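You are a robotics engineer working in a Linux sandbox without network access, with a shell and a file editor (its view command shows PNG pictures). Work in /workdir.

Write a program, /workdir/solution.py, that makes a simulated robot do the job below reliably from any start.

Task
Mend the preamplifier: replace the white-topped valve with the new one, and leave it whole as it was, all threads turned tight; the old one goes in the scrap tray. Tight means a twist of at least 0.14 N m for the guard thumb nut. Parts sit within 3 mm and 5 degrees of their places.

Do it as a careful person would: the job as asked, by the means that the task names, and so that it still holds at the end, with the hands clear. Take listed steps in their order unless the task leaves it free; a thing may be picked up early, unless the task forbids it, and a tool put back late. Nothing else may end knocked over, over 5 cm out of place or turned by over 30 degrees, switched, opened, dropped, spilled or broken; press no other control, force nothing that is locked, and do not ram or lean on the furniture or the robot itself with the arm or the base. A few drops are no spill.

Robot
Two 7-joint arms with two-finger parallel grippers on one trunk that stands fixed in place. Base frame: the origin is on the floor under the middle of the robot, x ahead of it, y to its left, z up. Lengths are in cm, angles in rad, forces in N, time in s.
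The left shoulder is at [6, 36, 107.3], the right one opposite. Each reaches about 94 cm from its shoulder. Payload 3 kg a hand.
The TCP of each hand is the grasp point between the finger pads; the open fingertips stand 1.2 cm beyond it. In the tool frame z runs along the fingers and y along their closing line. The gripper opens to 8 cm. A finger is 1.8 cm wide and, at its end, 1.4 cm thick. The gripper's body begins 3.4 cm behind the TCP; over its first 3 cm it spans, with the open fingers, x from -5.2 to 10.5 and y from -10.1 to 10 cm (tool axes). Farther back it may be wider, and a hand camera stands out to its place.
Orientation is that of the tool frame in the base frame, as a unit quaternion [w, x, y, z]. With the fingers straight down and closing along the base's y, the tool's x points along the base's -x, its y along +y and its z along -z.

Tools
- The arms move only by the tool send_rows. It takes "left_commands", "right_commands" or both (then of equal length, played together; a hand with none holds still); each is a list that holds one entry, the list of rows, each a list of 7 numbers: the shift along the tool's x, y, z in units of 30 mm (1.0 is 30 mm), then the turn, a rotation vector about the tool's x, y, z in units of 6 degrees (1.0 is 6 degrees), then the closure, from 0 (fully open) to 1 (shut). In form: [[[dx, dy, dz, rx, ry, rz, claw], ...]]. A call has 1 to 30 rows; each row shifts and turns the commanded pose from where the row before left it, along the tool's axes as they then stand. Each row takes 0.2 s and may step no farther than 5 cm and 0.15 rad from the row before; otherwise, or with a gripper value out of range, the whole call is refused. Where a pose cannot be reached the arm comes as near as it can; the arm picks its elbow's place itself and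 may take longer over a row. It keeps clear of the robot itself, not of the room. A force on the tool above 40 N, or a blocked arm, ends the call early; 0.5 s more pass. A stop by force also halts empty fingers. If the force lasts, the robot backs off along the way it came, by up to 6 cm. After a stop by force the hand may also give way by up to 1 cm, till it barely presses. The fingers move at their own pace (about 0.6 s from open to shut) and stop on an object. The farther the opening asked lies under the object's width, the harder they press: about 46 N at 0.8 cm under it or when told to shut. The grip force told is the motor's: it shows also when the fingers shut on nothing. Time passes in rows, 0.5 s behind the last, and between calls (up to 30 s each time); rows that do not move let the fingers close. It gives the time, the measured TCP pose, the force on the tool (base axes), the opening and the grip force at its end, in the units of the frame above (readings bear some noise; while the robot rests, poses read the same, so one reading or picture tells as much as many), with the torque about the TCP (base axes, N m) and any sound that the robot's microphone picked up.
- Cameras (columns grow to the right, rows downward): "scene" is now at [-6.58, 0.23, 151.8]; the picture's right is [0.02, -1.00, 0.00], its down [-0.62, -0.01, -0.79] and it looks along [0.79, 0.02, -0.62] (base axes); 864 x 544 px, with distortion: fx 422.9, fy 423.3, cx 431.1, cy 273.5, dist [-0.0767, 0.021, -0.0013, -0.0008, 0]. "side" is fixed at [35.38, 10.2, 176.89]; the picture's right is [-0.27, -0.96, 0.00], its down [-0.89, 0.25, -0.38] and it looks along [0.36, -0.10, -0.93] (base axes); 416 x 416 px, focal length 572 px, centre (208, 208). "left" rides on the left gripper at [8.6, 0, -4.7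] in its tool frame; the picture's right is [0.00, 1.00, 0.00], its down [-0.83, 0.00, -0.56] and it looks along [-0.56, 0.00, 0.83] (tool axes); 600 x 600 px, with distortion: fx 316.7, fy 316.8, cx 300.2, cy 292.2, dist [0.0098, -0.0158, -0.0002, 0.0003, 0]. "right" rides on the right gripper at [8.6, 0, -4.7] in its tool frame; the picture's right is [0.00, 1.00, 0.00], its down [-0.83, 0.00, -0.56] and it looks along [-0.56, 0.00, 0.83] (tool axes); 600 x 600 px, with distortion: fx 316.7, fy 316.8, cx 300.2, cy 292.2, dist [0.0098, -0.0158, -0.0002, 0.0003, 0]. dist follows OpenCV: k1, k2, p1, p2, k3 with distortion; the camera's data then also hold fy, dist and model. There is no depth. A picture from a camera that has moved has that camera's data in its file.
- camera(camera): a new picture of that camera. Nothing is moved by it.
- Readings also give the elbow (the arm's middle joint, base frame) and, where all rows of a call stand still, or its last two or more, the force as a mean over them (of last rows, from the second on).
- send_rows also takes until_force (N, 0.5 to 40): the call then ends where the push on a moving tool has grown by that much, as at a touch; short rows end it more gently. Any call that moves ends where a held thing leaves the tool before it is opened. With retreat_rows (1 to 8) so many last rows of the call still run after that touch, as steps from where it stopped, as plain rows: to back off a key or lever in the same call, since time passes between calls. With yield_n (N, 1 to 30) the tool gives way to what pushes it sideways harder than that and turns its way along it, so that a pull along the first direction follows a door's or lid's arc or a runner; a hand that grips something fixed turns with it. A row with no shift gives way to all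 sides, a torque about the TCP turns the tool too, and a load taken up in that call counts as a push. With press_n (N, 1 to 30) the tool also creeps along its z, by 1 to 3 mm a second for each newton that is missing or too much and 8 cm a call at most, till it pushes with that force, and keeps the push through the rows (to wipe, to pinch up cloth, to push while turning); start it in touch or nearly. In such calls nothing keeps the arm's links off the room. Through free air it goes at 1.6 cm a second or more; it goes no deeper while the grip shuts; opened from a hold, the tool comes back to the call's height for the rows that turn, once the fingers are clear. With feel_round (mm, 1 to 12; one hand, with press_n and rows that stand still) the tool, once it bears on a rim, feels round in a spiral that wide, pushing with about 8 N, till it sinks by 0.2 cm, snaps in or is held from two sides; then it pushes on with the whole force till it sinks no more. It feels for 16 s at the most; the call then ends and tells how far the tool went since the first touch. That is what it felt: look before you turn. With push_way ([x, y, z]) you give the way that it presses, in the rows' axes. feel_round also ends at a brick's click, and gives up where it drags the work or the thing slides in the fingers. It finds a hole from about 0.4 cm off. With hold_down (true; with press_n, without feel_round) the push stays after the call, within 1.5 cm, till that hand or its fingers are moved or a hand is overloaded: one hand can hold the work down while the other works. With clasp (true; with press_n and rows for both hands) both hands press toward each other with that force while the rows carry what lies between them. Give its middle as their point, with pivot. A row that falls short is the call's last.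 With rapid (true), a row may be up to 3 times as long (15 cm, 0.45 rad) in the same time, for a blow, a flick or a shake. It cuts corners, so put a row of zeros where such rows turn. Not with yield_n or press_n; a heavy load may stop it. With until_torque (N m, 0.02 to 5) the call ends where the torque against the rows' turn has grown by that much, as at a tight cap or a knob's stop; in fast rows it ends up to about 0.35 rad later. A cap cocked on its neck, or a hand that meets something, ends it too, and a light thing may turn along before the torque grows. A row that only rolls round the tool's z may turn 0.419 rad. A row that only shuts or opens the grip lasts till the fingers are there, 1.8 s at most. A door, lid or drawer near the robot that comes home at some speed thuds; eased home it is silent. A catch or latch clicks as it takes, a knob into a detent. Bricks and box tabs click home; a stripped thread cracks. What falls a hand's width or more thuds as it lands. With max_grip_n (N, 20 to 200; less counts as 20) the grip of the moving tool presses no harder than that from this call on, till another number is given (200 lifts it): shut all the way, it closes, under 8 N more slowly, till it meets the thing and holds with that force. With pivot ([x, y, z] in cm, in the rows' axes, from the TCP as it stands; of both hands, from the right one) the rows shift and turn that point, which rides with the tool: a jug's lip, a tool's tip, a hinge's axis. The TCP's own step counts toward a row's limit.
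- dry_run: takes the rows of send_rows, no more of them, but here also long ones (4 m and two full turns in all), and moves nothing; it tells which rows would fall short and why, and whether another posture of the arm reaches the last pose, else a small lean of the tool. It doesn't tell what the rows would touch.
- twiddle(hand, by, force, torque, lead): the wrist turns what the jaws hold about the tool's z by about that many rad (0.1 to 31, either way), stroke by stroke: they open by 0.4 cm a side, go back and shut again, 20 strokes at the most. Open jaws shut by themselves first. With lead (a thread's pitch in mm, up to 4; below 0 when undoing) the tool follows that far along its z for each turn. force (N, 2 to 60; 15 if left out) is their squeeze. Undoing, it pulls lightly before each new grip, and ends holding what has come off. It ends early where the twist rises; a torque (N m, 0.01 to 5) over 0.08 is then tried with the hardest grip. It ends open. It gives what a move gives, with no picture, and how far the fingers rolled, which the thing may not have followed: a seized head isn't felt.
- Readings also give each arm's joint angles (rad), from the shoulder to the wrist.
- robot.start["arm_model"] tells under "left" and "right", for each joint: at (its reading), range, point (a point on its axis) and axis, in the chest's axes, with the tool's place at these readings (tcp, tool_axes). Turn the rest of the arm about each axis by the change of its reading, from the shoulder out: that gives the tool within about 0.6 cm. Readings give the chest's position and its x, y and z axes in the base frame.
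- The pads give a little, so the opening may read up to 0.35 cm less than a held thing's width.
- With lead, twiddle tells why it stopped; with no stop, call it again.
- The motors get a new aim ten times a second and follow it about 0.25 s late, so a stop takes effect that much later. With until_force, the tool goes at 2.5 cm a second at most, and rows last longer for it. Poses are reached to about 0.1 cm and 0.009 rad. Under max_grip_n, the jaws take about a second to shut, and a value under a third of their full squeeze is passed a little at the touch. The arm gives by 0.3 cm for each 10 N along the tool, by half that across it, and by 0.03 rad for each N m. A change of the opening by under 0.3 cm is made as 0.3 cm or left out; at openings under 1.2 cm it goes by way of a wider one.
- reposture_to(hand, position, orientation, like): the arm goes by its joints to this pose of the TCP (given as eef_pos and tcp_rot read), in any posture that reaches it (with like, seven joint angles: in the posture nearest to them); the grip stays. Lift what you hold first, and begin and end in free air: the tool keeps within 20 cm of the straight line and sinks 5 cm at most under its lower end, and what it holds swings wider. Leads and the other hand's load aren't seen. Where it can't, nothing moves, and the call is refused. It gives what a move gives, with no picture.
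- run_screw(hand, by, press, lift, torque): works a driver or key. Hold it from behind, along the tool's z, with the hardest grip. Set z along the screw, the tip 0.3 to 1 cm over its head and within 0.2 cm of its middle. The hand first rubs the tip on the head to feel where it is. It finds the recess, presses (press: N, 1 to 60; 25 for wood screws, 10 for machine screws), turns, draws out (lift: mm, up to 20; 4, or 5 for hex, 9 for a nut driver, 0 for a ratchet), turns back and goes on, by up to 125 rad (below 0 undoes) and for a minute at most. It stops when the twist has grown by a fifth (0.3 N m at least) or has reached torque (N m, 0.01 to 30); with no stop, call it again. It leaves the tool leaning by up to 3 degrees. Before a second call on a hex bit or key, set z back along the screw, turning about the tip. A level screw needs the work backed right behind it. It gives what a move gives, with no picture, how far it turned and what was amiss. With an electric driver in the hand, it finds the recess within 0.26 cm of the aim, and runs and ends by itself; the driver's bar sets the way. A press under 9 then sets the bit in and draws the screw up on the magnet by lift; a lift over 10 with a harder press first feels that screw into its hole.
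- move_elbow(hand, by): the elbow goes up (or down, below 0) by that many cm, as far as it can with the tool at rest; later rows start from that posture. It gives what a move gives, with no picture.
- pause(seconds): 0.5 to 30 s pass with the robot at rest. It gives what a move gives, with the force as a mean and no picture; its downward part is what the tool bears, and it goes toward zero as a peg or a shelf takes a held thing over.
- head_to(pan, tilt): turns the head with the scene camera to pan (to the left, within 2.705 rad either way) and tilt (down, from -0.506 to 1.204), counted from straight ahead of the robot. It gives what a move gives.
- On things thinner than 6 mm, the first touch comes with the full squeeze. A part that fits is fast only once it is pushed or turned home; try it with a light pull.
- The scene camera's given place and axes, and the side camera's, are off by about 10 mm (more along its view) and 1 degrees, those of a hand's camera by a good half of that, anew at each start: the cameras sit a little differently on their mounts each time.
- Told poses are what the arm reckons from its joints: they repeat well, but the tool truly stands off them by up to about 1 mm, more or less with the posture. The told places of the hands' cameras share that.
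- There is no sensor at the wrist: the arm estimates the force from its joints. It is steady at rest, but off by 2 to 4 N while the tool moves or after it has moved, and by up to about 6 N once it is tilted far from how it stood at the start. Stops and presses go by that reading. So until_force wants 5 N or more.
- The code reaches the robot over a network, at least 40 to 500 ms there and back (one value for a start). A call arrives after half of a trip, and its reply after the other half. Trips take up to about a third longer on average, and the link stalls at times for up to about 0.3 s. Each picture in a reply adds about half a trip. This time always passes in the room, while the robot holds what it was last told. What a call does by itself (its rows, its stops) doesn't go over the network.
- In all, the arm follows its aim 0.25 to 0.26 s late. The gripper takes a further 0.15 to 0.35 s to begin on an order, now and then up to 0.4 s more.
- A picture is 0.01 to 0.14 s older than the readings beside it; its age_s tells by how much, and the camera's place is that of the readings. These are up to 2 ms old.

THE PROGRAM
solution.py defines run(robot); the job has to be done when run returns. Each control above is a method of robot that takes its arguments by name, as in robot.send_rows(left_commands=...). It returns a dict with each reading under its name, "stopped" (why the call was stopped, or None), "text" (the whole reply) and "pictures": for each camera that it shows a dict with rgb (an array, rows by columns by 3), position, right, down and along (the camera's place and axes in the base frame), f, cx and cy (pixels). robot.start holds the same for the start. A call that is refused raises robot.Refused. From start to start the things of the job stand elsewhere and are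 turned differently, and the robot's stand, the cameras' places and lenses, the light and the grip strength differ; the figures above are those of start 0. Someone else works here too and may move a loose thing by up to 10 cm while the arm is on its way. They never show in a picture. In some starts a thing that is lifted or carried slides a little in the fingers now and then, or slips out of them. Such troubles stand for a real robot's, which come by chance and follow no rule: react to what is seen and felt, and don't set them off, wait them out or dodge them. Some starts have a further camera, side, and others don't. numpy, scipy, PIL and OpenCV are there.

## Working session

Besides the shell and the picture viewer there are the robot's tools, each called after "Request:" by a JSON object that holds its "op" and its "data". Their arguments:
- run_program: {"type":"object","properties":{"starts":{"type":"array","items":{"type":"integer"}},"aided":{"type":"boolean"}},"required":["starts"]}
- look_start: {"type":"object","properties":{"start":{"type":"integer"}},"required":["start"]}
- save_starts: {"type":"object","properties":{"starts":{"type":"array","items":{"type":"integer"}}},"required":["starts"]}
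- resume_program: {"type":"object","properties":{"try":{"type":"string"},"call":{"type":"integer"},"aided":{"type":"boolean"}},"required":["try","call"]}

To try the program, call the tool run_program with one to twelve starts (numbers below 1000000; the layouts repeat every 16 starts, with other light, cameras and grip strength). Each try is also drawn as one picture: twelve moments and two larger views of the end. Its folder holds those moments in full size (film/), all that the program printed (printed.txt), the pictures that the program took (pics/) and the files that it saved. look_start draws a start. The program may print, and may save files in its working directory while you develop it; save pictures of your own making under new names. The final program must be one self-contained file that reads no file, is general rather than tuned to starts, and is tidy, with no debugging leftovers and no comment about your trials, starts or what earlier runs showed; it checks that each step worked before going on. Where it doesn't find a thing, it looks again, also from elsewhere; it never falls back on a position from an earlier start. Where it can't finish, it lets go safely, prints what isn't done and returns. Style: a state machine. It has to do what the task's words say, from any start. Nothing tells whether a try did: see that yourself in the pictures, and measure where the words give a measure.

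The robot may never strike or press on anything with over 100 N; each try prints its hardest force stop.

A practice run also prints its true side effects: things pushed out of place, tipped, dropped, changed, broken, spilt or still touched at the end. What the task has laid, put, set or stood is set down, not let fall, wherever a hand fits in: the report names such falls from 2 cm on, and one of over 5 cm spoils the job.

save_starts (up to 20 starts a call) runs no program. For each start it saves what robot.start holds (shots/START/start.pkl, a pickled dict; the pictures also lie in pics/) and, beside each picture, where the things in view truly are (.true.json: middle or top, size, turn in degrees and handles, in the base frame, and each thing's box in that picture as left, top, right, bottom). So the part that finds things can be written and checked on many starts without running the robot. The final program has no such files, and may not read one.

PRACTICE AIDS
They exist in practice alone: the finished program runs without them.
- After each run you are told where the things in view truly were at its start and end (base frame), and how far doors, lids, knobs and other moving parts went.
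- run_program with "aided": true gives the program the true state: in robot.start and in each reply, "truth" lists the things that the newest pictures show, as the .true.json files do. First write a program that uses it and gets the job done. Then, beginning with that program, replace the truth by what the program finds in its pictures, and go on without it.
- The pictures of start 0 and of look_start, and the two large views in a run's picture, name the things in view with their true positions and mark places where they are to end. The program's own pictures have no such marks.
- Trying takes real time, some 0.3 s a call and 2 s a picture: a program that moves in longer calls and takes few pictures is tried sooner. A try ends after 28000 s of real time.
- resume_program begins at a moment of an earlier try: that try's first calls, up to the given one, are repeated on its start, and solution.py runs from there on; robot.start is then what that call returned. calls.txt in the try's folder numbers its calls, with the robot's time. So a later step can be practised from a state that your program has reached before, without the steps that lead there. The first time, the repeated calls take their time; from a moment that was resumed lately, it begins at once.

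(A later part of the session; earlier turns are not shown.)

```bash
cd /workdir; sed -n 1,290p src/60_job.py
```

```text
# ---------------------------------------------------------------- the job


def crosswise(z, pitch, roll=0.0, short=0.2, flip=0, cost=0.0, slack=0.8):
    """A grip from above across a lying valve, z along it.

    The hand leans to the pins by `pitch`; unless it is flipped round, its camera is on the dome's side.
    """
    T = frame((0, 0, z), EZ, -EY, EX) @ turn(EX, roll) @ turn(EY, pitch) @ turn(EZ, flip) @ shift(z=-short)
    return Grip(T, 2.75, cost, slack)


def astride(z, pitch, roll, spin, cost=0.0):
    """The slightly parted fingertips set on a lying valve: one on either side of its top or, spun round, both along it."""
    over = np.sqrt((1.53 if z < 3.4 else 1.39) ** 2 - (0.7 * np.cos(np.radians(spin))) ** 2)
    T = crosswise(z, 0, roll, short=over).pose @ turn(EY, pitch) @ shift(0.9 * np.sign(pitch), 0, -1.2) @ turn(EZ, spin)
    return Grip(T, 1.4, cost + abs(roll) / 15 + abs(pitch) / 100, 0.0)


def bearings_on(kind, points):
    """Ways to set the fingertips, side by side, on points on top of a part as it rests."""
    return [Grip(inv(kind.rest) @ pose(point) @ turn(EZ, yaw) @ turn(EY, lean) @ DOWN @ shift(0.9 * np.sign(lean), 0, -1.2),
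                 0.4, abs(lean) / 60 + np.linalg.norm(point[:2]) / 10, 0.0)
            for point, yaw, lean in itertools.product(points, range(0, 360, 15), (-20, 0, 20, 40))]


def upending(z, width, spin, lie, taking, putting):
    """A grip across a round part that has toppled by `lie` degrees. The hand takes it at one lean and sets it down at
    another, which turns it by about a quarter; it settles by itself for what is left of that."""
    T = shift(z=z) @ turn(EZ, spin) @ turn(EY, taking - lie) @ DOWN @ shift(0.2, 0, -0.66)
    return Grip(T, width, rest=turn(EY, lie + putting - taking) @ turn(EZ, -spin) @ shift(z=-z))


NUT_GRIPS = from_above(1.6, 2.05)
PLATE_GRIPS = from_above(1.35, 4.36, (90, 270))
SHIELD_GRIPS = from_above(6.2, 3.85) + from_above(7.5, 3.85, cost=0.6) + from_above(8.3, 3.85, cost=1.5)
VALVE_GRIPS = from_above(6.1, 2.75, range(0, 360, 10))
VALVE_BY_TOP = from_above(6.1, 2.75, [180])[0]
VALVE_BY_BASE = Grip(frame((-0.5, 0, 2.4), -EZ, EY, EX), 3.08, 1.0)
VALVE_CROSSWISE = [crosswise(z, pitch, flip=flip, cost=cost + 0.1 * abs(z - 5.9) + 0.3 * (slack < 1), slack=slack)
                   for z in (5.3, 5.9, 6.7) for slack in (1.8, 0.8)
                   for pitch, flip, cost in ((-12, 0, 0.0), (0, 0, 0.1), (-46, 180, 0.4))]
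PINCHES = [Pinch(VALVE, 2.9, (-2.4, 0, 1.65), (2.8, 0, 1.43), (0, 180), roll=20),
           Pinch(NUT, 2.05, (0, 0, 1.0), (0, 0, 1.0), range(0, 360, 3), roll=15),
           Pinch(UPTURNED_NUT, 2.05, (0, 0, 0.6), (0, 0, 0.6), range(0, 360, 3), roll=15),
           Pinch(LYING_NUT, 2.05, (0.1, 0, 1.05), (0.1, 0, 1.05), (0, 180), roll=20, skew=18),
           Pinch(LYING_NUT, 1.5, (-0.1, 0, 1.05), (-0.1, 0, 1.05), (90, 270), roll=12, skew=12),
           Pinch(PLATE, 4.36, (0, -5, 0.6), (0, 5, 0.6), (90, 270)),
           Pinch(SHIELD, 3.85, (0, 0, 3), (0, 0, 7.5), range(0, 360, 3)),
           Pinch(LYING_SHIELD, 3.85, (-3.2, 0, 1.92), (3.2, 0, 1.92), (0, 180), roll=20)]
BEARINGS = {VALVE: [astride(z, *angles, max(0, 2.8 - z)) for z in (1.9, 2.3, 2.8, 4.4, 6.2)
                    for angles in itertools.product(range(-42, 49, 3), range(-18, 19, 6), (0, 180))]
            + [astride(5.2, 0, roll, spin, 2.0) for roll in (-22, -11, 0, 11, 22) for spin in (90, 270)],
            NUT: bearings_on(NUT, [(0, 0, 1.51)]), UPTURNED_NUT: bearings_on(UPTURNED_NUT, [(0, 0, 1.51)]),
            LYING_NUT: bearings_on(LYING_NUT, [(0.1, 0, 2.1)]),
            PLATE: bearings_on(PLATE, lattice([0], (-2.5, 2.5, -5, 5), [0.98])),
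            LYING_SHIELD: bearings_on(LYING_SHIELD, lattice((0, -2.5, 2.5), [0], [3.84]))}
UPENDING = {LYING_NUT: [upending(0.95, 2.05, 0, 90, 52, -20), upending(0.95, 2.05, 180, -90, -20, 52)],
            UPTURNED_NUT: [upending(0.5, 2.05, spin, 180, *leans) for spin in range(0, 360, 30) for leans in ((52, -20), (-20, 52))],
            LYING_SHIELD: [upending(7, 3.85, 0, 90, 46, -44), upending(7, 3.85, 180, -90, -20, 70)]}

ON_STUD = Socket(0.6)
OVER_STUDS = Socket(2.1, (0, 0.7, -0.7, 1.4, -1.4))
OVER_VALVE = Socket(8.4)
INTO_SOCKET = Socket(1.4, (0, 14, -14))
INTO_HOLDER = Socket(1.4)
THREAD, PITCH_MM, TIGHT = 0.5, 0.8, 0.22


class State(Enum):
    SURVEY = "find the parts"
    STAND_VALVE = "stand the new valve in the holder"
    UNDO_NUTS = "undo the thumb nuts"
    LIFT_PLATE = "take off the guard plate"
    LIFT_SHIELD = "take off the shield"
    SCRAP_VALVE = "put the old valve in the scrap tray"
    FIT_VALVE = "fit the new valve"
    FIT_SHIELD = "put the shield back"
    FIT_PLATE = "put the guard plate back"
    TIGHTEN_NUTS = "tighten the thumb nuts"
    INSPECT = "check the work"
    DONE = "done"


class Job(Worker):
    """The state machine. Each state's method does what is still missing of its step and names the next state."""

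    def __init__(self, robot):
        self.amp, self.tray, self.holder = Part("preamplifier", AMP), Part("scrap tray", TRAY), Part("holder", HOLDER)
        self.new, self.old = Part("new valve", VALVE), Part("old valve", VALVE, self.amp, shift(z=4.6))
        self.shield = Part("shield", SHIELD, self.amp, shift(z=CHASSIS_TOP))
        self.plate = Part("guard plate", PLATE, self.amp, shift(z=13.42))
        self.nuts = [Part(f"{name} nut", NUT, self.amp, shift(0, y, 14.4)) for name, y in (("left", STUD_Y), ("right", -STUD_Y))]
        self.fast, self.refused = set(), robot.Refused
        super().__init__(robot, [self.amp, self.tray, self.holder, self.new, self.old, self.shield, self.plate, *self.nuts])

    def run(self, state=State.SURVEY):
        visits, trouble = Counter(), None
        while state is not State.DONE:
            visits[state] += 1
            self.room.whim = 0.12 * max(0, visits[state] - 3)
            if visits[state] > 15:
                break
            try:
                if trouble:
                    self.recover(state, trouble)
                state, trouble = getattr(self, state.name.lower())(), None
            except (Trouble, self.refused) as error:
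                print(f"Trying to {state.value}: {error}")
                trouble = error
        self.finish(state)

    def seats(self, part):
        """Where a part may come to sit when it falls."""
        if part in (self.old, self.new):
            taken = [valve.parent for valve in (self.old, self.new)]
            return [seat for seat in (Seat(self.holder, IN_HOLDER), Seat(self.amp, self.old.seat)) if seat.base not in taken]
        if part is self.shield:
            others = [(shift(y=y) @ part.seat, (0.35, 0.35, 0.1, 0, 0, 0)) for y in (-STUD_Y, STUD_Y)]
        elif part is self.plate:
            others = [(raised(part.seat, 1.4), (0.4, 0.6, 0.6, 7, 7, 5))]
        else:
            others = [(raised(part.seat, THREAD), Seat._field_defaults["play"]), (raised(part.seat, 1.1), (0.3, 0.3, 0.1, 8, 8, 0))]
        return [Seat(self.amp, part.seat), *(Seat(self.amp, *other) for other in others)]

    def sits(self, part, within):
        """Whether a part is in its own place on the preamplifier, or at most that far above it."""
        return part.parent is self.amp and np.linalg.norm((part.local - part.seat)[:3, 3]) < within

    def recover(self, state, trouble):
        """Gets the hands free and finds out where things are now."""
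        for arm in self.arms:
            with suppress(Replan):
                self.check_hold(arm)
            if not self.room.load(arm) and arm.claw == 1:
                arm.jaws(max(arm.gap + 1.8, 3.9))
        self.back_out()
        if state is State.SURVEY or isinstance(trouble, Replan) and not any(part.lost for part in self.room.parts):
            return
        self.try_each(self.put_in_seat, self.put_on_bench)
        for valve in self.riders(self.holder) if self.holder.lost and self.room.whim else ():
            self.drop(valve)
        missing = [part for part in self.room.parts if part.lost]
        views = [view for part in missing if part.dropped for view in self.look_below(part, self.seats(part))]
        self.holder.kind = FULL_HOLDER if self.riders(self.holder) else HOLDER
        self.take_stock(self.amp.pose[:3, 3], views)
        for part in missing:
            if part.dropped and part.known:
                self.seek(self.look_closely(part.middle) or views, part, 4, 0.38)

    def try_each(self, *steps):
        for arm, step in itertools.product(self.arms, steps):
            with suppress(Trouble, self.refused):
                self.back_out()
                step(arm)
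        self.back_out()

    def finish(self, state):
        """Sets down whatever is held, clears the hands and tells what is left to do."""
        with suppress(Trouble, self.refused):
            self.try_each(self.put_in_seat, self.put_on_bench, self.put_on_bench, self.lower_load, self.go_home)
        left = [step.value for step in itertools.dropwhile(lambda step: step is not state, State)][:-1]
        print("Not done: " + "; ".join(left) if left else "The preamplifier is mended.")

    def put_in_seat(self, arm):
        """Stands a valve that is held by its top in the holder or the socket."""
        part = self.room.load(arm)
        upright = part and part.kind is VALVE and self.grips[part].pose[2, 2] < -0.99
        for base, local, _ in self.seats(part) if upright else ():
            goal = self.best_goal(part, all_round(base.pose @ local, 15 if base is self.holder else 360), 4)
            if base.known and goal is not None:
                return self.let_go(part, base, self.feel_in(part, base, inv(base.pose) @ goal, INTO_HOLDER), 5)

    def put_on_bench(self, arm):
        if self.room.load(arm):
            self.set_aside(self.room.load(arm))

    def lower_load(self, arm):
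        part = self.room.load(arm)
        if part and self.room.inset(part.middle) > 2 and arm.feel(raised(arm.pose, self.room.height - arm.pose[2, 3]), 0.4):
            self.let_go(part, None, None, 6)

    # ------------------------------------------------------------ finding the parts

    def pair(self, arm, T):
        views = []
        for y in (-2.5, 2.5):
            self.travel(arm, T @ shift(y=y))
            views.append(arm.picture())
        return views

    def find_amp(self):
        """Finds the bench and the preamplifier on it, roughly. Gives the arm that saw it and its pictures."""
        for arm, y in zip(self.arms * 2, (18, -12, 42, -40)):
            pair = self.pair(arm, pose((50, y, 120)) @ turn(EY, -15) @ DOWN)
            with suppress(Trouble):
                self.room.chart([pair], pair)
                if self.seek(pair, self.amp):
                    return arm, pair
        raise Trouble("the preamplifier is not in sight")

    def calibrate(self, views, spread):
        """Learns from views all round the preamplifier how their camera sits on the hand, and where that truly is."""
        camera = views[0].camera
        for _ in range(3):
            bodies = [part.body for part in (self.amp, *self.riders(self.amp))]
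            move, support = fit(views, bodies, self.amp.pose, (0.6, 0.6, spread, 0, 0, 1.5), camera=camera)
            self.amp.pose = move @ self.amp.pose
            if support > 0.48:
                return
            camera.fix = np.eye(4)
        raise Trouble("the views of the preamplifier do not agree")

    def survey(self):
        for part in self.room.parts:
            part.lost = part.parent is None
        first, pair = self.find_amp()
        pairs, rounds, heights = [pair], [], []
        for arm in (first, self.other(first)):
            aside = min(27, arm.side_room - 17.5 - arm.side * self.amp.pose[1, 3]) * arm.side
            pairs.append(self.pair(arm, pose(self.amp.pose[:3, 3] + (-9, aside, 29)) @ turn(EY, -10) @ DOWN))
            views = [view for pair in pairs for view in pair if view.camera is arm.camera]
            for yaw, tilt, roll, far in ((0, 25, 0, 23), (70, 0, 0, 18), (0, 0, -20, 23), (-70, 0, 0, 18), (-130, 0, 0, 23)):
                views.append(self.gaze(arm, carry(self.amp.pose, (1, 0, 9)), yaw * arm.side, far, tilt, roll * arm.side))
            rounds.append([view for view in views if view])
            self.calibrate(rounds[-1], 0.6)
            heights.append(self.amp.pose[2, 3])
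        self.amp.local[2, 3] = np.mean(heights)
        for views in rounds[::-1]:
            self.calibrate(views, 0)
        views = rounds[0] + rounds[1]
        self.room.chart(pairs, views, np.mean(heights))
        self.take_stock(self.amp.pose[:3, 3], [pair[0] for pair in pairs[1:]] + views[5:9:2])
        self.need(*self.room.parts)
        self.room.chart(pairs, views, np.mean(heights))
        return State.STAND_VALVE

    # ------------------------------------------------------------ the valves

    def pick_up(self, part):
        """Gets a part that lies about into a hand by any grip. One that is hemmed in has to be drawn out first."""
        self.need(part)
        pinches = [pinch for pinch in PINCHES if pinch.kind is part.kind.level]
        for arm in sorted(self.arms, key=lambda arm: np.linalg.norm(arm.shoulder - part.middle)):
            if part.parent or self.take(part, self.roomiest(arm, part, pinches), arms=[arm], lifts=(3, 0)):
                return
        self.drag(part, [grip for pinch in pinches for grip in pinch.samples], BEARINGS.get(part.kind.level, []))
        raise Replan(f"the {part.name} had to be drawn out")

    def set_aside(self, part):
        self.park(part, [(self.tray.middle, 15), (self.holder.middle, 9)])

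    def hand_over(self, valve, grip):
        """Passes a valve from one hand to the other: one holds its top and the other its base."""
        giver, taker = valve.parent, self.other(valve.parent)
        upper = taker if grip is VALVE_BY_TOP else giver
        valve.pose = giver.pose @ inv(self.grips[valve].pose) if grip is VALVE_BY_TOP else valve.pose
        if grip is VALVE_BY_BASE:
            valve.local = valve.local @ turn(EZ, heading(inv(valve.local)[:3, 0]))
        places = lattice(np.arange(-14, 7, 3), np.arange(-32, 13, 4), (4, 6, 9, 12, 18, 24)) + self.amp.pose[:3, 3]
        meetings = np.concatenate([pose(places) @ turn(EY, -lean) @ turn(EX, -tilt * upper.side) @ turn(EZ, 90 * upper.side)
                                   for lean in (0, 25) for tilt in (35, 50)])
        inset = self.room.inset(meetings[:, :3, 3])
        rating = np.clip(inset, -2, 7) / 6 - (meetings[:, 2, 3] - self.room.height) / 8
        rating[gaps([(VALVE.shapes, np.eye(4))], meetings, self.room.obstacles(giver, self.arms))[0] < 3] = -np.inf
        for arm, T, gap in ((giver, inv(valve.local) @ shift(z=-6), grip.opening), (giver, inv(valve.local), giver.gap),
                            (taker, grip.pose @ shift(z=-7), grip.opening), (taker, grip.pose, grip.opening)):
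            usable = rating > -np.inf
            if usable.any():
                rating[usable] += self.room.ease(arm, meetings[usable] @ T, gap, 0, [valve, *self.arms]) / 2
        if rating.max() == -np.inf:
            raise Trouble("the hands can't meet")
        self.travel(giver, meetings[rating.argmax()] @ inv(valve.local))
        taker.jaws(grip.opening)
        self.travel(taker, valve.pose @ grip.pose @ shift(z=-7), alone=False)
        self.look(giver)
        taker.settle(valve.pose @ grip.pose @ shift(z=-7))
        self.way_out = taker, taker.pose[:3, 3]
        taker.creep(valve.pose @ grip.pose)
        opening = self.grips[valve].opening
        self.close_on(taker, valve, grip)
        giver.jaws(opening)
        self.way_out = giver, carry(giver.pose, (0, 0, -6))
        self.back_out()
        self.look(taker)

    def into_holder(self, goals):
        self.holder.kind = HOLDER
        goal = self.best_goal(self.new, goals, 4)
        if goal is None:
```

```bash
cd /workdir; sed -n 291,570p src/60_job.py; cat dev/hooks.py
```

```text
            self.set_aside(self.new)
            raise Replan("the holder can't be reached with that grip")
        goal = self.feel_in(self.new, self.holder, inv(self.holder.pose) @ goal, INTO_HOLDER)
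        self.let_go(self.new, self.holder, goal, 5)
        self.holder.kind = FULL_HOLDER

    def lay_handier(self, valve, ways):
        """Picks up an awkwardly lying valve anyhow and lays it down to suit one of the ways (an arm and its grips)."""
        self.pick_up(valve)
        self.park(valve, [(self.holder.middle, 9)], lambda goals: self.suit(valve, goals, ways) - np.abs(goals[:, 1, 2]) / 2)

    def stand_valve(self):
        valve, seats = self.new, all_round(self.holder.pose @ IN_HOLDER)
        if valve.parent in (self.holder, self.amp):
            return State.UNDO_NUTS
        self.need(valve, self.holder)
        placer = self.nearest_arm(self.holder.middle)
        fitting = self.rate(placer, valve, seats, VALVE_CROSSWISE, 4).max(1) > -np.inf
        ways = [(placer, list(itertools.compress(VALVE_CROSSWISE, fitting))), (self.other(placer), [VALVE_BY_BASE])]
        if valve.parent and not self.holds(valve, (*VALVE_CROSSWISE, VALVE_BY_BASE, VALVE_BY_TOP)):
            self.lay_handier(valve, ways)
        if not any(self.take(valve, grips, seats if arm is placer else (), [arm]) for arm, grips in ways):
            self.lay_handier(valve, ways)
            return State.STAND_VALVE
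        if self.has_slid(valve) > 0.7 and self.grips[valve] is not VALVE_BY_TOP:
            self.lay_handier(valve, ways)
            return State.STAND_VALVE
        if self.grips[valve] is VALVE_BY_BASE:
            self.hand_over(valve, VALVE_BY_TOP)
        self.into_holder(all_round(self.holder.pose @ IN_HOLDER))
        return State.UNDO_NUTS

    def scrap_valve(self):
        valve, taker = self.old, self.nearest_arm(self.tray.middle)
        over_tray = (np.abs(carry(inv(self.tray.pose), valve.middle)) < TRAY_INSIDE)[:2].all()
        if valve.parent is self.tray or valve.lost or valve.dropped and over_tray:
            if self.tray_is_filled():
                valve.attach(self.tray)
                self.room.parts[:] = [part for part in self.room.parts if part is not valve]
                return State.FIT_VALVE
            self.drop(valve)
            self.room.parts[:] = dict.fromkeys([*self.room.parts, valve])
            raise Trouble("the old valve is not in the tray")
        self.need(self.tray)
        ways = [(arm, [VALVE_BY_BASE]) for arm in (taker, self.other(taker))]
        if valve.parent and not self.take(valve, VALVE_GRIPS, arms=[self.other(taker)], lifts=(5, 0)):
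            raise Trouble("no grip suits the old valve")
        if not any(self.take(valve, grips, arms=[arm]) for arm, grips in ways):
            self.pick_up(valve)
        if valve.parent is not taker and self.holds(valve, [VALVE_BY_BASE, *VALVE_GRIPS]):
            self.hand_over(valve, VALVE_BY_TOP if self.holds(valve, [VALVE_BY_BASE]) else VALVE_BY_BASE)
        arm, goal = valve.parent, self.place_in_tray(valve)
        if goal is None:
            self.lay_handier(valve, ways)
            return State.SCRAP_VALVE
        local = inv(self.tray.pose) @ goal
        self.travel(arm, raised(goal @ inv(valve.local), 5))
        self.review(arm, self.tray)
        arm.settle(raised(self.tray.pose @ local @ inv(valve.local), 5))
        self.way_out = arm, arm.pose[:3, 3]
        arm.creep(self.tray.pose @ local @ inv(valve.local))
        self.let_go(valve, self.tray, None, 8)
        self.room.parts.remove(valve)
        return State.SCRAP_VALVE

    def place_in_tray(self, valve):
        """The lowest pose within the tray's walls at which the fingers can open over its rim."""
        low, high = np.array([(-1.3, -0.9, 2.9, -30, -10, -30), (1.3, 0.9, 5.2, 30, 25, 30)])
        squarely = itertools.product([0], [0], np.arange(3.0, 5.0, 0.1), [0], (4, 8, 12, -8, -28, -36, -44), (0, 180))
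        rows = np.vstack([list(squarely), self.room.dice.uniform(low, high, (2500, 6))])
        yaw, dip, roll = rows.T[3:]
        places = pose(rows[:, :3]) @ turn(EZ, yaw) @ turn(EY, 90 + dip) @ turn(EZ, roll) @ shift(z=-4.1)
        P = places[:, :3, :3] @ VALVE.skin.T + places[:, :3, 3:]
        fingers = carry(inv(valve.local), skin(finger_shapes(self.grips[valve].opening), 9))
        inside = ((np.abs(P[:, :2]).max(2) < TRAY_INSIDE[:2] - 0.35).all(1) & (P[:, 2].min(1) > TRAY_INSIDE[2] + 0.5)
                  & ((places[:, 2, :3] @ fingers.T).min(1) + places[:, 2, 3] > TRAY_RIM + 0.35))
        costs = (np.abs(rows - (0, 0, 0, 0, 12, 0)) @ (0.1, 0.3, 2.0, 0.01, 0.03, 0.01))[inside]
        goals = np.concatenate([self.tray.pose @ turn(EZ, yaw) @ places[inside] for yaw in (0, 180)])
        return self.best_goal(valve, goals, 4, np.tile(costs, 2))

    def tray_is_filled(self):
        """Whether something covers a good part of the tray's red floor."""
        arm = self.nearest_arm(self.tray.middle)
        for yaw in (0, 50 * arm.side):
            view = self.gaze(arm, self.tray.middle, yaw, 20)
            if view:
                self.review(arm, self.tray, view)
                floor = carry(self.tray.pose, lattice(np.linspace(-5, 5, 21), np.linspace(-2.5, 2.5, 11), [2.0]))
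                if view.tint("red", floor[view.shows(floor)]).mean() < 0.87:
                    return True
        return False

    def find_stripe(self, arm):
        """Looks round the valve in the holder till two views agree on its stripe, and turns its model's -x side to that."""
        valve, yaws, sightings = self.new, [yaw * arm.side for yaw in (0, 75, -75, -135, 130, 35, -40)], []
        for _ in range(12):
            view = yaws and self.gaze(arm, carry(valve.pose, (0, 0, 3)), yaws.pop(0), 17)
            if not view:
                continue
            T, support = self.measure([self.review(arm, self.holder, view)], valve, 0.1)
            if support > 0.25:
                valve.pose = T
            angle, square = stripe(view, valve.pose, self.room.bodies([valve]))
            if angle is None:
                continue
            angle, yaw = angle + heading(valve.pose[:3, 0]) - 180, heading(-arm.pose[:3, 0])
            agreeing = [(a, s) for a, s, y in sightings if abs(wrap(a - angle)) < 14 and abs(wrap(y - yaw)) > 12]
            if agreeing:
                weights = np.array([(s - 0.4) ** 3 for _, s in [(angle, square), *agreeing]])
                angle += weights @ [0, *(wrap(a - angle) for a, _ in agreeing)] / weights.sum()
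                valve.pose = valve.pose @ turn(EZ, angle - heading(valve.pose[:3, 0]))
                return True
            sightings.append((angle, square, yaw))
            yaws[:0] = [angle] if abs(wrap(angle - yaw)) > 20 else [yaw - 22 * np.sign(wrap(yaw - angle) or 1)]
        return False

    def fit_valve(self):
        valve, seat = self.new, self.old.seat
        if valve in self.fast:
            return State.FIT_SHIELD
        if valve.parent is self.amp and not self.take(valve, VALVE_GRIPS):
            raise Trouble("the loose valve can't be reached")
        if valve.parent in self.arms:
            self.into_holder(all_round(self.holder.pose @ IN_HOLDER))
        if valve.parent is not self.holder:
            return State.STAND_VALVE
        found = self.find_stripe(self.nearest_arm(valve.middle))
        if not (found and self.take(valve, VALVE_GRIPS, [self.amp.pose @ seat])):
            goals = [valve.pose @ turn(EZ, yaw) for yaw in (-135, -90, 90, 135, 180)]
            if not self.take(valve, VALVE_GRIPS, goals):
                raise Trouble("no grip suits the valve in the holder")
            self.into_holder(goals)
            return State.FIT_VALVE
        self.holder.kind = HOLDER
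        goal = self.feel_in(valve, self.amp, seat, INTO_SOCKET)
        self.snap_home(valve, (27, 30))
        self.fast.add(valve)
        self.let_go(valve, self.amp, goal, 5)
        return State.FIT_SHIELD

    # ------------------------------------------------------------ the guard

    def is_aside(self, part):
        flat = part.parent is None and part.known and not part.kind.propped
        return flat and part.pose[2, 3] - part.kind.rest[2, 3] < self.room.height + 0.3

    def reach_for_nut(self, nut):
        choice = self.choose(nut, NUT_GRIPS, joint_room=1.5)
        if choice is None:
            raise Trouble(f"the {nut.name} can't be reached")
        self.reach_for(choice[0], nut, choice[1])
        return choice

    def undo_nuts(self):
        for nut in self.nuts:
            if nut.parent is self.amp:
                arm, grip = self.reach_for_nut(nut)
                if not any("come off" in arm.twiddle(by=-12.5, force=20, torque=0.5, lead=-PITCH_MM)["text"] for _ in range(6)):
                    raise Trouble(f"the {nut.name} does not come off")
                nut.pose = arm.pose @ inv(grip.pose)
                self.close_on(arm, nut, grip)
                self.lift(arm, 3)
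            self.take_off(nut, NUT_GRIPS, 3)
        return State.LIFT_PLATE

    def take_off(self, part, grips, lift):
        if not self.is_aside(part):
            if part.parent is None:
                self.pick_up(part)
            elif not self.take(part, grips, lifts=(lift, 0)):
                raise Trouble(f"the {part.name} can't be reached")
            self.set_aside(part)

    def lift_plate(self):
        self.take_off(self.plate, PLATE_GRIPS, 4)
        return State.LIFT_SHIELD

    def lift_shield(self):
        self.take_off(self.shield, SHIELD_GRIPS, 11.5)
        return State.SCRAP_VALVE

    def rearrange(self, part, grips):
        """Lays a part down anew, so that it can be taken by one of the grips; one that has toppled is turned over."""
        if not self.take(part, UPENDING.get(part.kind, []), lifts=(3, 0)):
            self.pick_up(part)
        grips = UPENDING.get(part.kind, grips)
        ways = [(self.nearest_arm(self.amp.middle), grips[::1 + len(grips) // 7])]
        self.park(part, [(self.holder.middle, 6)], lambda goals: self.suit(part, goals, ways))

    def put_back(self, part, grips, seats, socket, joint_room=0.45):
        """Fetches a part and lowers it onto the first of the lists of seats that can be reached. It stays in the hand."""
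        for locals_ in seats if part.kind is part.kinds[0] else ():
            goals = [self.amp.pose @ local for local in locals_]
            if self.take(part, grips, goals, lifts=(4, socket.depth + 2)) and self.holds(part, grips):
                goal = self.best_goal(part, goals, socket.depth + 2, 0.0, joint_room)
                if goal is not None:
                    return self.feel_in(part, self.amp, inv(self.amp.pose) @ goal, socket)
        self.rearrange(part, grips)
        raise Replan(f"the {part.name} had to be laid down anew")

    def fit_shield(self):
        shield = self.shield
        if shield not in self.fast:
            if shield.parent is self.amp:
                self.take(shield, SHIELD_GRIPS, lifts=(11.5, 0))
            goal = self.put_back(shield, SHIELD_GRIPS, ([shield.seat], all_round(shield.seat, 45)), OVER_VALVE)
            self.snap_home(shield, (18, 27, 30))
            self.fast.add(shield)
            self.let_go(shield, self.amp, goal, 4.5)
        return State.FIT_PLATE

    def fit_plate(self):
        plate = self.plate
        if not self.sits(plate, 0.45):
            goal = self.put_back(plate, PLATE_GRIPS, ([plate.seat], all_round(plate.seat, 180)), OVER_STUDS)
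            self.let_go(plate, self.amp, goal, 4)
        return State.TIGHTEN_NUTS

    def proves_tight(self, arm):
        """Turns the nut between the fingers slowly with the hardest grip; a tight one resists almost at once."""
        arm.jaws(0)
        stopped = arm.play(path(arm.pose, arm.pose @ turn(EZ, 22), degrees=0.8)[0], until_torque=TIGHT)
        arm.jaws(NUT_GRIPS[0].opening)
        return bool(stopped) and "torque" in stopped

    def tighten_nuts(self):
        for nut in self.nuts[::-1]:
            if nut in self.fast:
                continue
            if self.sits(nut, THREAD + 0.35):
                arm = self.reach_for_nut(nut)[0]
            else:
                self.put_back(nut, NUT_GRIPS, [all_round(raised(nut.seat, THREAD), 30)], ON_STUD, 1.5)
                arm = nut.parent
                if self.has_slid(nut) > 0.3:
                    hand = nut.pose @ self.grips[nut].pose
                    arm.jaws(self.grips[nut].opening)
                    arm.move(hand)
            nut.attach(self.amp, self.amp.pose @ nut.seat)
            for done in range(6):
                reply = arm.twiddle(by=12.5 if done < 3 else 6, force=35, torque=TIGHT, lead=PITCH_MM)
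                if (reply["stopped"] or done > 2) and self.proves_tight(arm):
                    break
            else:
                raise Trouble(f"the {nut.name} does not come tight")
            self.fast.add(nut)
            self.back_out()
        return State.INSPECT

    def inspect(self):
        """Looks at the finished guard from two sides: each of its parts has to sit as low as it did."""
        arm = self.nearest_arm(self.amp.middle)
        views = list(filter(None, [self.gaze(arm, carry(self.amp.pose, (0, 0, 13)), yaw, 17, 20) for yaw in (-25, 25)]))
        for view in views[-1:]:
            self.review(arm, self.amp, view)
        for part in (self.plate, *self.nuts) if views else ():
            move, support = fit(views, [part.body], part.pose, (0.1, 0.1, 0.3, 0, 0, 0), self.room.bodies([part]))
            self.seen(part, move, support)
            if support < 0.3 or move[2, 3] > 0.35:
                self.fast.discard(part)
                print(f"The {part.name} does not look seated.")
                return State.TIGHTEN_NUTS
        return State.DONE

    def seen(self, part, move, support):
        pass


def run(robot):
    Job(robot).run()


# ======== dev hooks: logging against the truth, state dumps for resuming
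import os, pickle, time, traceback, glob, json
np.set_printoptions(suppress=True, precision=2, linewidth=200)
_log = open("log.txt", "w", buffering=1)
_J, _N, _CPU = [None], [0], [time.process_time()]
TRUE = {"guard plate": ("guard plate", .49), "shield": ("valve shield", 4.33), "left nut": ("guard thumb nut", .75), "right nut": ("guard thumb nut", .75),
        "new valve": ("valve", 4.1), "old valve": ("white-topped valve", 4.1), "holder": ("valve holder", 1.), "scrap tray": ("scrap tray", 1.2)}
def log(*a):
    t = _J[0].arms[0].readings["time_s"] if _J[0] else 0
    print(f"[{_N[0]} {t:.0f}s]", *a, file=_log)
def terr(part, T=None, frame_=None):
    if part.name not in TRUE: return ""
    name, z = TRUE[part.name]; T = part.pose if T is None else T; c = carry(T, (0, 0, z))
    ts = [t for t in _J[0].arms[0].readings.get("truth", []) if t["name"] == name and "centre" in t]
    if not ts: return ""
    t = min(ts, key=lambda t: np.linalg.norm(t["centre"] - c)); e = c - t["centre"]
    return f"ERR {e if frame_ is None else e @ frame_[:3, :3]} yaw {heading(T[:3, 0]):.1f}/{t['yaw']} tilt {between(T[:3, 2], EZ):.1f}/{t['tilt']}"
def wrap_(cls, name, after=None, before=None):
    f = getattr(cls, name)
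    def g(self, *a, **k):
        if before: before(self, *a, **k)
        r = f(self, *a, **k)
        if after: after(self, r, *a, **k)
        return r
    setattr(cls, name, g)
def _call(self, r, tool, **k):
    _N[0] += 1
    extra = [l[:200] for l in r["text"].split("\n") if l.strip() and not l.startswith(("stops so far", "left_", "right_", "chest", "head", "time_s", "truth", "left joints", "right joints"))]
    if tool == "camera": extra = []
    if tool == "twiddle" or "until_torque" in k: extra.append(f"STOPPED={r['stopped']}")
    extra = [e.split("; the commanded")[0].replace("the force on the tool changed by as much as was asked", "TOUCH").replace(f" ({self.name} hand)", "") for e in extra]
    if any(w in e for e in extra for w in ("leant", "blocked", "heard", "left the tool")): log("  NOTE", *extra)
    opts = {a: b for a, b in k.items() if not a.endswith("commands") and a not in ("hand", "camera", "position", "orientation", "like")}
    rows = k.get(self.name + "_commands", [[]])[0]
    cpu = time.process_time() - _CPU[0]; _CPU[0] += cpu
    log(f"    {self.name[0]} {tool} {len(rows) or ''} {opts or ''} p={self.pose[:3, 3]} yaw={heading(-self.pose[:3, 0]):.1f} lean={between(self.pose[:3, 2], -EZ):.1f} F={self.reading('ft_force')} Mz={self.reading('moment')[2]:.2f} gap={self.gap} q={self.reading('joint angles')} cpu={cpu:.1f}", *extra)
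wrap_(Arm, "call", _call)
def _pre(s, poses, **o): s._pred = s.trace(poses, s.reading("joint angles"))[0] if len(poses) > 7 and not o else None
def _post(s, r, poses, **o):
    if s._pred is not None and not r:
        q = s.reading("joint angles"); e = s.chain.forward(np.array([q, s._pred]))[1][:, 3, 1]
        if np.abs(q - s._pred).max() > 0.25 or abs(e[0] - e[1]) > 2 or s.side * e[0] > s.elbow_room + 1: log(f"  PRED {s.name} dq={q - s._pred} elbow {e} room {s.elbow_room:.0f}")
wrap_(Arm, "play", _post, _pre)
wrap_(Worker, "measure", lambda s, r, views, part, *a, **k: log(f"  measure {part.name} sup={r[1]:.2f} d={r[0][:3, 3] - part.pose[:3, 3]} at {r[0][:3, 3]} {heading(r[0][:3, 0]):.2f}", terr(part, r[0])))
wrap_(Worker, "confirm", lambda s, r, views, part, *a, **k: r is False and log(f"  NOT CONFIRMED {part.name}"))
wrap_(Worker, "seek", lambda s, r, views, part, *a, **k: log(f"  seek {part.name} {r}", *(([k for k, v in KINDS.items() if v is part.kind][0], part.pose[:3, 3], terr(part)) if r else ())))
wrap_(Worker, "slide", lambda s, r, arm, part, view: log(f"  {'SLIDE' if r.any() else 'hold'} {part.name} move={r} belief", terr(part, None, arm.pose)))
wrap_(Worker, "sink", lambda s, r, part, goal, w: log(f"  sink {part.name} {r} off={(part.pose[:3, 3] - goal[:3, 3])} yaw={heading((inv(goal) @ part.pose)[:3, 0]):.2f}"))
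wrap_(Worker, "vantage", lambda s, r, arm, part: apart(r, arm.pose)[0] > 0.1 and log(f"  vantage {part.name} {(r[:3, 3] - arm.pose[:3, 3])}"))
wrap_(Room, "wriggle", lambda s, r, arm: log(f"  WRIGGLE {arm.name} {apart(arm.pose, r[-1])}"))
wrap_(Arm, "press", lambda s, r, force, rows, *a, **o: o and log(f"  felt round {s.readings['text'].split('first touch: ')[-1][:22].split(chr(10))[0]}"))
wrap_(Worker, "choose", lambda s, r, part, *a, **k: log(f"  choose {part.name}", r and (r[0].name, r[1].pose[:3, 3], r[1].pose[:3, 2])))
wrap_(Worker, "let_go", before=lambda s, part, parent, T, lift: log(f"  let go {part.name} {part.pose[:3, 3]}", None if T is None else T[:3, 3]))
wrap_(Job, "calibrate", lambda s, r, views, sp: log(f"  calibrated n={len(views)} amp {s.amp.pose[:3, 3]} {heading(s.amp.pose[:3, 0]):.2f} fix {views[0].camera.fix[:3, 3]} {np.degrees(rotvec(views[0].camera.fix))}", terr(s.shield)))
wrap_(Job, "find_stripe", lambda s, r, arm: log(f"  stripe {r}", terr(s.new)))
wrap_(Job, "recover", before=lambda s, state, trouble: log(f"TROUBLE {state.name}: {trouble}"))
wrap_(Job, "seen", before=lambda s, part, move, sup: log(f"  inspect {part.name} sup={sup:.2f} move={move[:3, 3]}"))
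wrap_(Job, "proves_tight", lambda s, r, arm: log(f"  proves_tight {r}"))
wrap_(Job, "tray_is_filled", lambda s, r: log(f"  tray filled {r}"))
wrap_(Worker, "look_below", lambda s, r, part, seats: log(f"  look_below {part.name} -> {part.parent and part.parent.name}", [(t["centre"], t["yaw"], t["tilt"]) for t in s.arms[0].readings.get("truth", []) if t["name"] == TRUE[part.name][0]]))
_stripe = stripe
def stripe(view, T, others):
    r = _stripe(view, T, others); log(f"  stripe? cam yaw {heading(-view.hand[:3, 0]):.0f}", r[0] and f"{wrap(r[0] + heading(T[:3, 0]) - 180):.1f} facing {r[1]:.2f}"); return r
KINDS = {**{k: v for k, v in globals().items() if isinstance(v, Kind)}, **{f"PROPPED{i}_{n}": k for i, ks in enumerate(PROPPED.values()) for n, k in enumerate(ks)}}
GRIPS_ = lambda: {f"{k}": v for k, v in globals().items() if isinstance(v, Grip)}
def dump(s, state, **more):
    ref = lambda p: None if p is None else p.name
    parts = [s.amp, s.tray, s.holder, s.new, s.old, s.shield, s.plate, *s.nuts]
    d = dict(state=state, parts={p.name: (ref(p.parent), p.local, p.lost, [k for k, v in KINDS.items() if v is p.kind][0], p in s.room.parts, p in s.fast, p.dropped) for p in parts},
             room=(s.room.height, s.room.corners, s.room.wood, s.room.clutter), cams=[(a.camera.fix, a.camera.wood, a.claw) for a in s.arms], model=s.arms[0].readings["arm_model"],
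             grips={p.name: tuple(g) for p, g in s.grips.items()}, call=_N[0])
    if more: d.update(more); d["room"] = (*d["room"][:2], d["room"][2].astype(np.float32), d["room"][3].astype(np.float32))
    pickle.dump(d, open(f"{'view' if more else 'state'}_{_N[0]:04d}.pkl", "wb"))
def _pic(arm, v):
    p = dict(arm.readings["pictures"][arm.name]); p["rgb"] = cv2.imencode(".png", np.ascontiguousarray(p["rgb"]))[1]
    dump(_J[0], "", pic=p, arm=arm.name, readings={k: v for k, v in arm.readings.items() if k != "pictures"})
wrap_(Arm, "picture", _pic)
for st in list(State)[:-1]:
    wrap_(Job, st.name.lower(), before=lambda s, st=st: (log(f"STATE {st.name}"), dump(s, st.name)))
_INJ = eval(open("/workdir/dev/inject.txt").read()); _done = set(); _follow = Arm.follow; _state = [None]; _rng = np.random.default_rng(int(time.time() * 1000) % 2**31)
def follow(s, poses):
    part = _J[0].room.load(s)
    if part and (_state[0], part.name) not in _done and len(poses) > 6:
        _done.add((_state[0], part.name))
        if _rng.random() < _INJ.get(part.name.split()[-1], 0):
            k = int(_rng.integers(1, len(poses) - 3)); _follow(s, poses[:k])
            s.claw = 1 - (s.gap + 1.2) / 8; s.play(poses[k:k + 3]); log(f"INJECT drop {part.name} near {part.middle - _J[0].amp.pose[:3, 3]}"); s.jaws(0)
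            raise Trouble("injected drop")
    _follow(s, poses)
Arm.follow = follow
for st in list(State)[:-1]:
    wrap_(Job, st.name.lower(), before=lambda s, st=st: _state.__setitem__(0, st))
wrap_(Worker, "drag", before=lambda s, part, *a: log(f"  DRAG {part.name} at {part.middle - s.amp.pose[:3, 3]}"))
class Gone(BaseException): pass
def _gone(s, r, part, seats):
    for t in s.arms[0].readings.get("truth", []):
        if t["name"] == TRUE[part.name][0] and t.get("centre", [0, 0, 99])[2] < 70: log("GONE", t["name"], t["centre"]); raise Gone
wrap_(Worker, "look_below", _gone)
wrap_(Worker, "rate_seat", lambda s, r, views, part, seat: log(f"  seat {part.name} {seat.local[:3, 3]} {r[0]:.2f}"))
def restore(robot, d):
    j = Job(robot); parts = {p.name: p for p in j.room.parts}; things = {**parts, **{a.name: a for a in j.arms}, None: None}
    for n, (parent, local, lost, kind, there, tight, *dropped) in d["parts"].items():
        p = parts[n]; p.parent, p.local, p.lost, p.kind = things[parent], local, lost, KINDS[kind]
        if not there: j.room.parts.remove(p)
        if tight: j.fast.add(p)
        p.dropped = any(dropped)
    j.room.height, j.room.corners, j.room.wood, j.room.clutter = d["room"]
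    for arm in j.arms: arm.elbow_room = max(abs(arm.shoulder[1]) + 9, (arm.side * j.room.corners[:, 1]).max() - 9.5)
    for a, c in zip(j.arms, d["cams"]): a.camera.fix, a.camera.wood, a.claw = c
    j.grips = {parts[n]: next((v for v in GRIPS_().values() if np.allclose(v.pose, g[0])), Grip(*g)) for n, g in d["grips"].items()}
    return j
def run(robot):
    try:
        if "arm_model" not in robot.start or robot.start["time_s"] > 1:
            for line in open("/workdir/dev/resume.txt").read().strip().split("\n"):
                run_, call, *code = line.split(" ", 2); folder = glob.glob(f"/workdir/runs/{run_}*")[0]
                when = [float(l.split()[1]) for l in open(folder + "/calls.txt") if l.split()[0] == call][0]
                if abs(when - robot.start["time_s"]) < 0.11: break
            d = pickle.load(open(f"{folder}/state_{int(call):04d}.pkl", "rb"))
            robot.start["arm_model"] = d["model"]; _N[0] = d["call"]
            _J[0] = j = restore(robot, d)
            if code: exec(open("/workdir/dev/" + code[0]).read(), {**globals(), "j": j})
            j.run(State[d["state"]])
        else:
            _J[0] = Job(robot); _J[0].run()
    except Gone: print("GONE")
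    except Exception:
        traceback.print_exc(file=_log); raise
```

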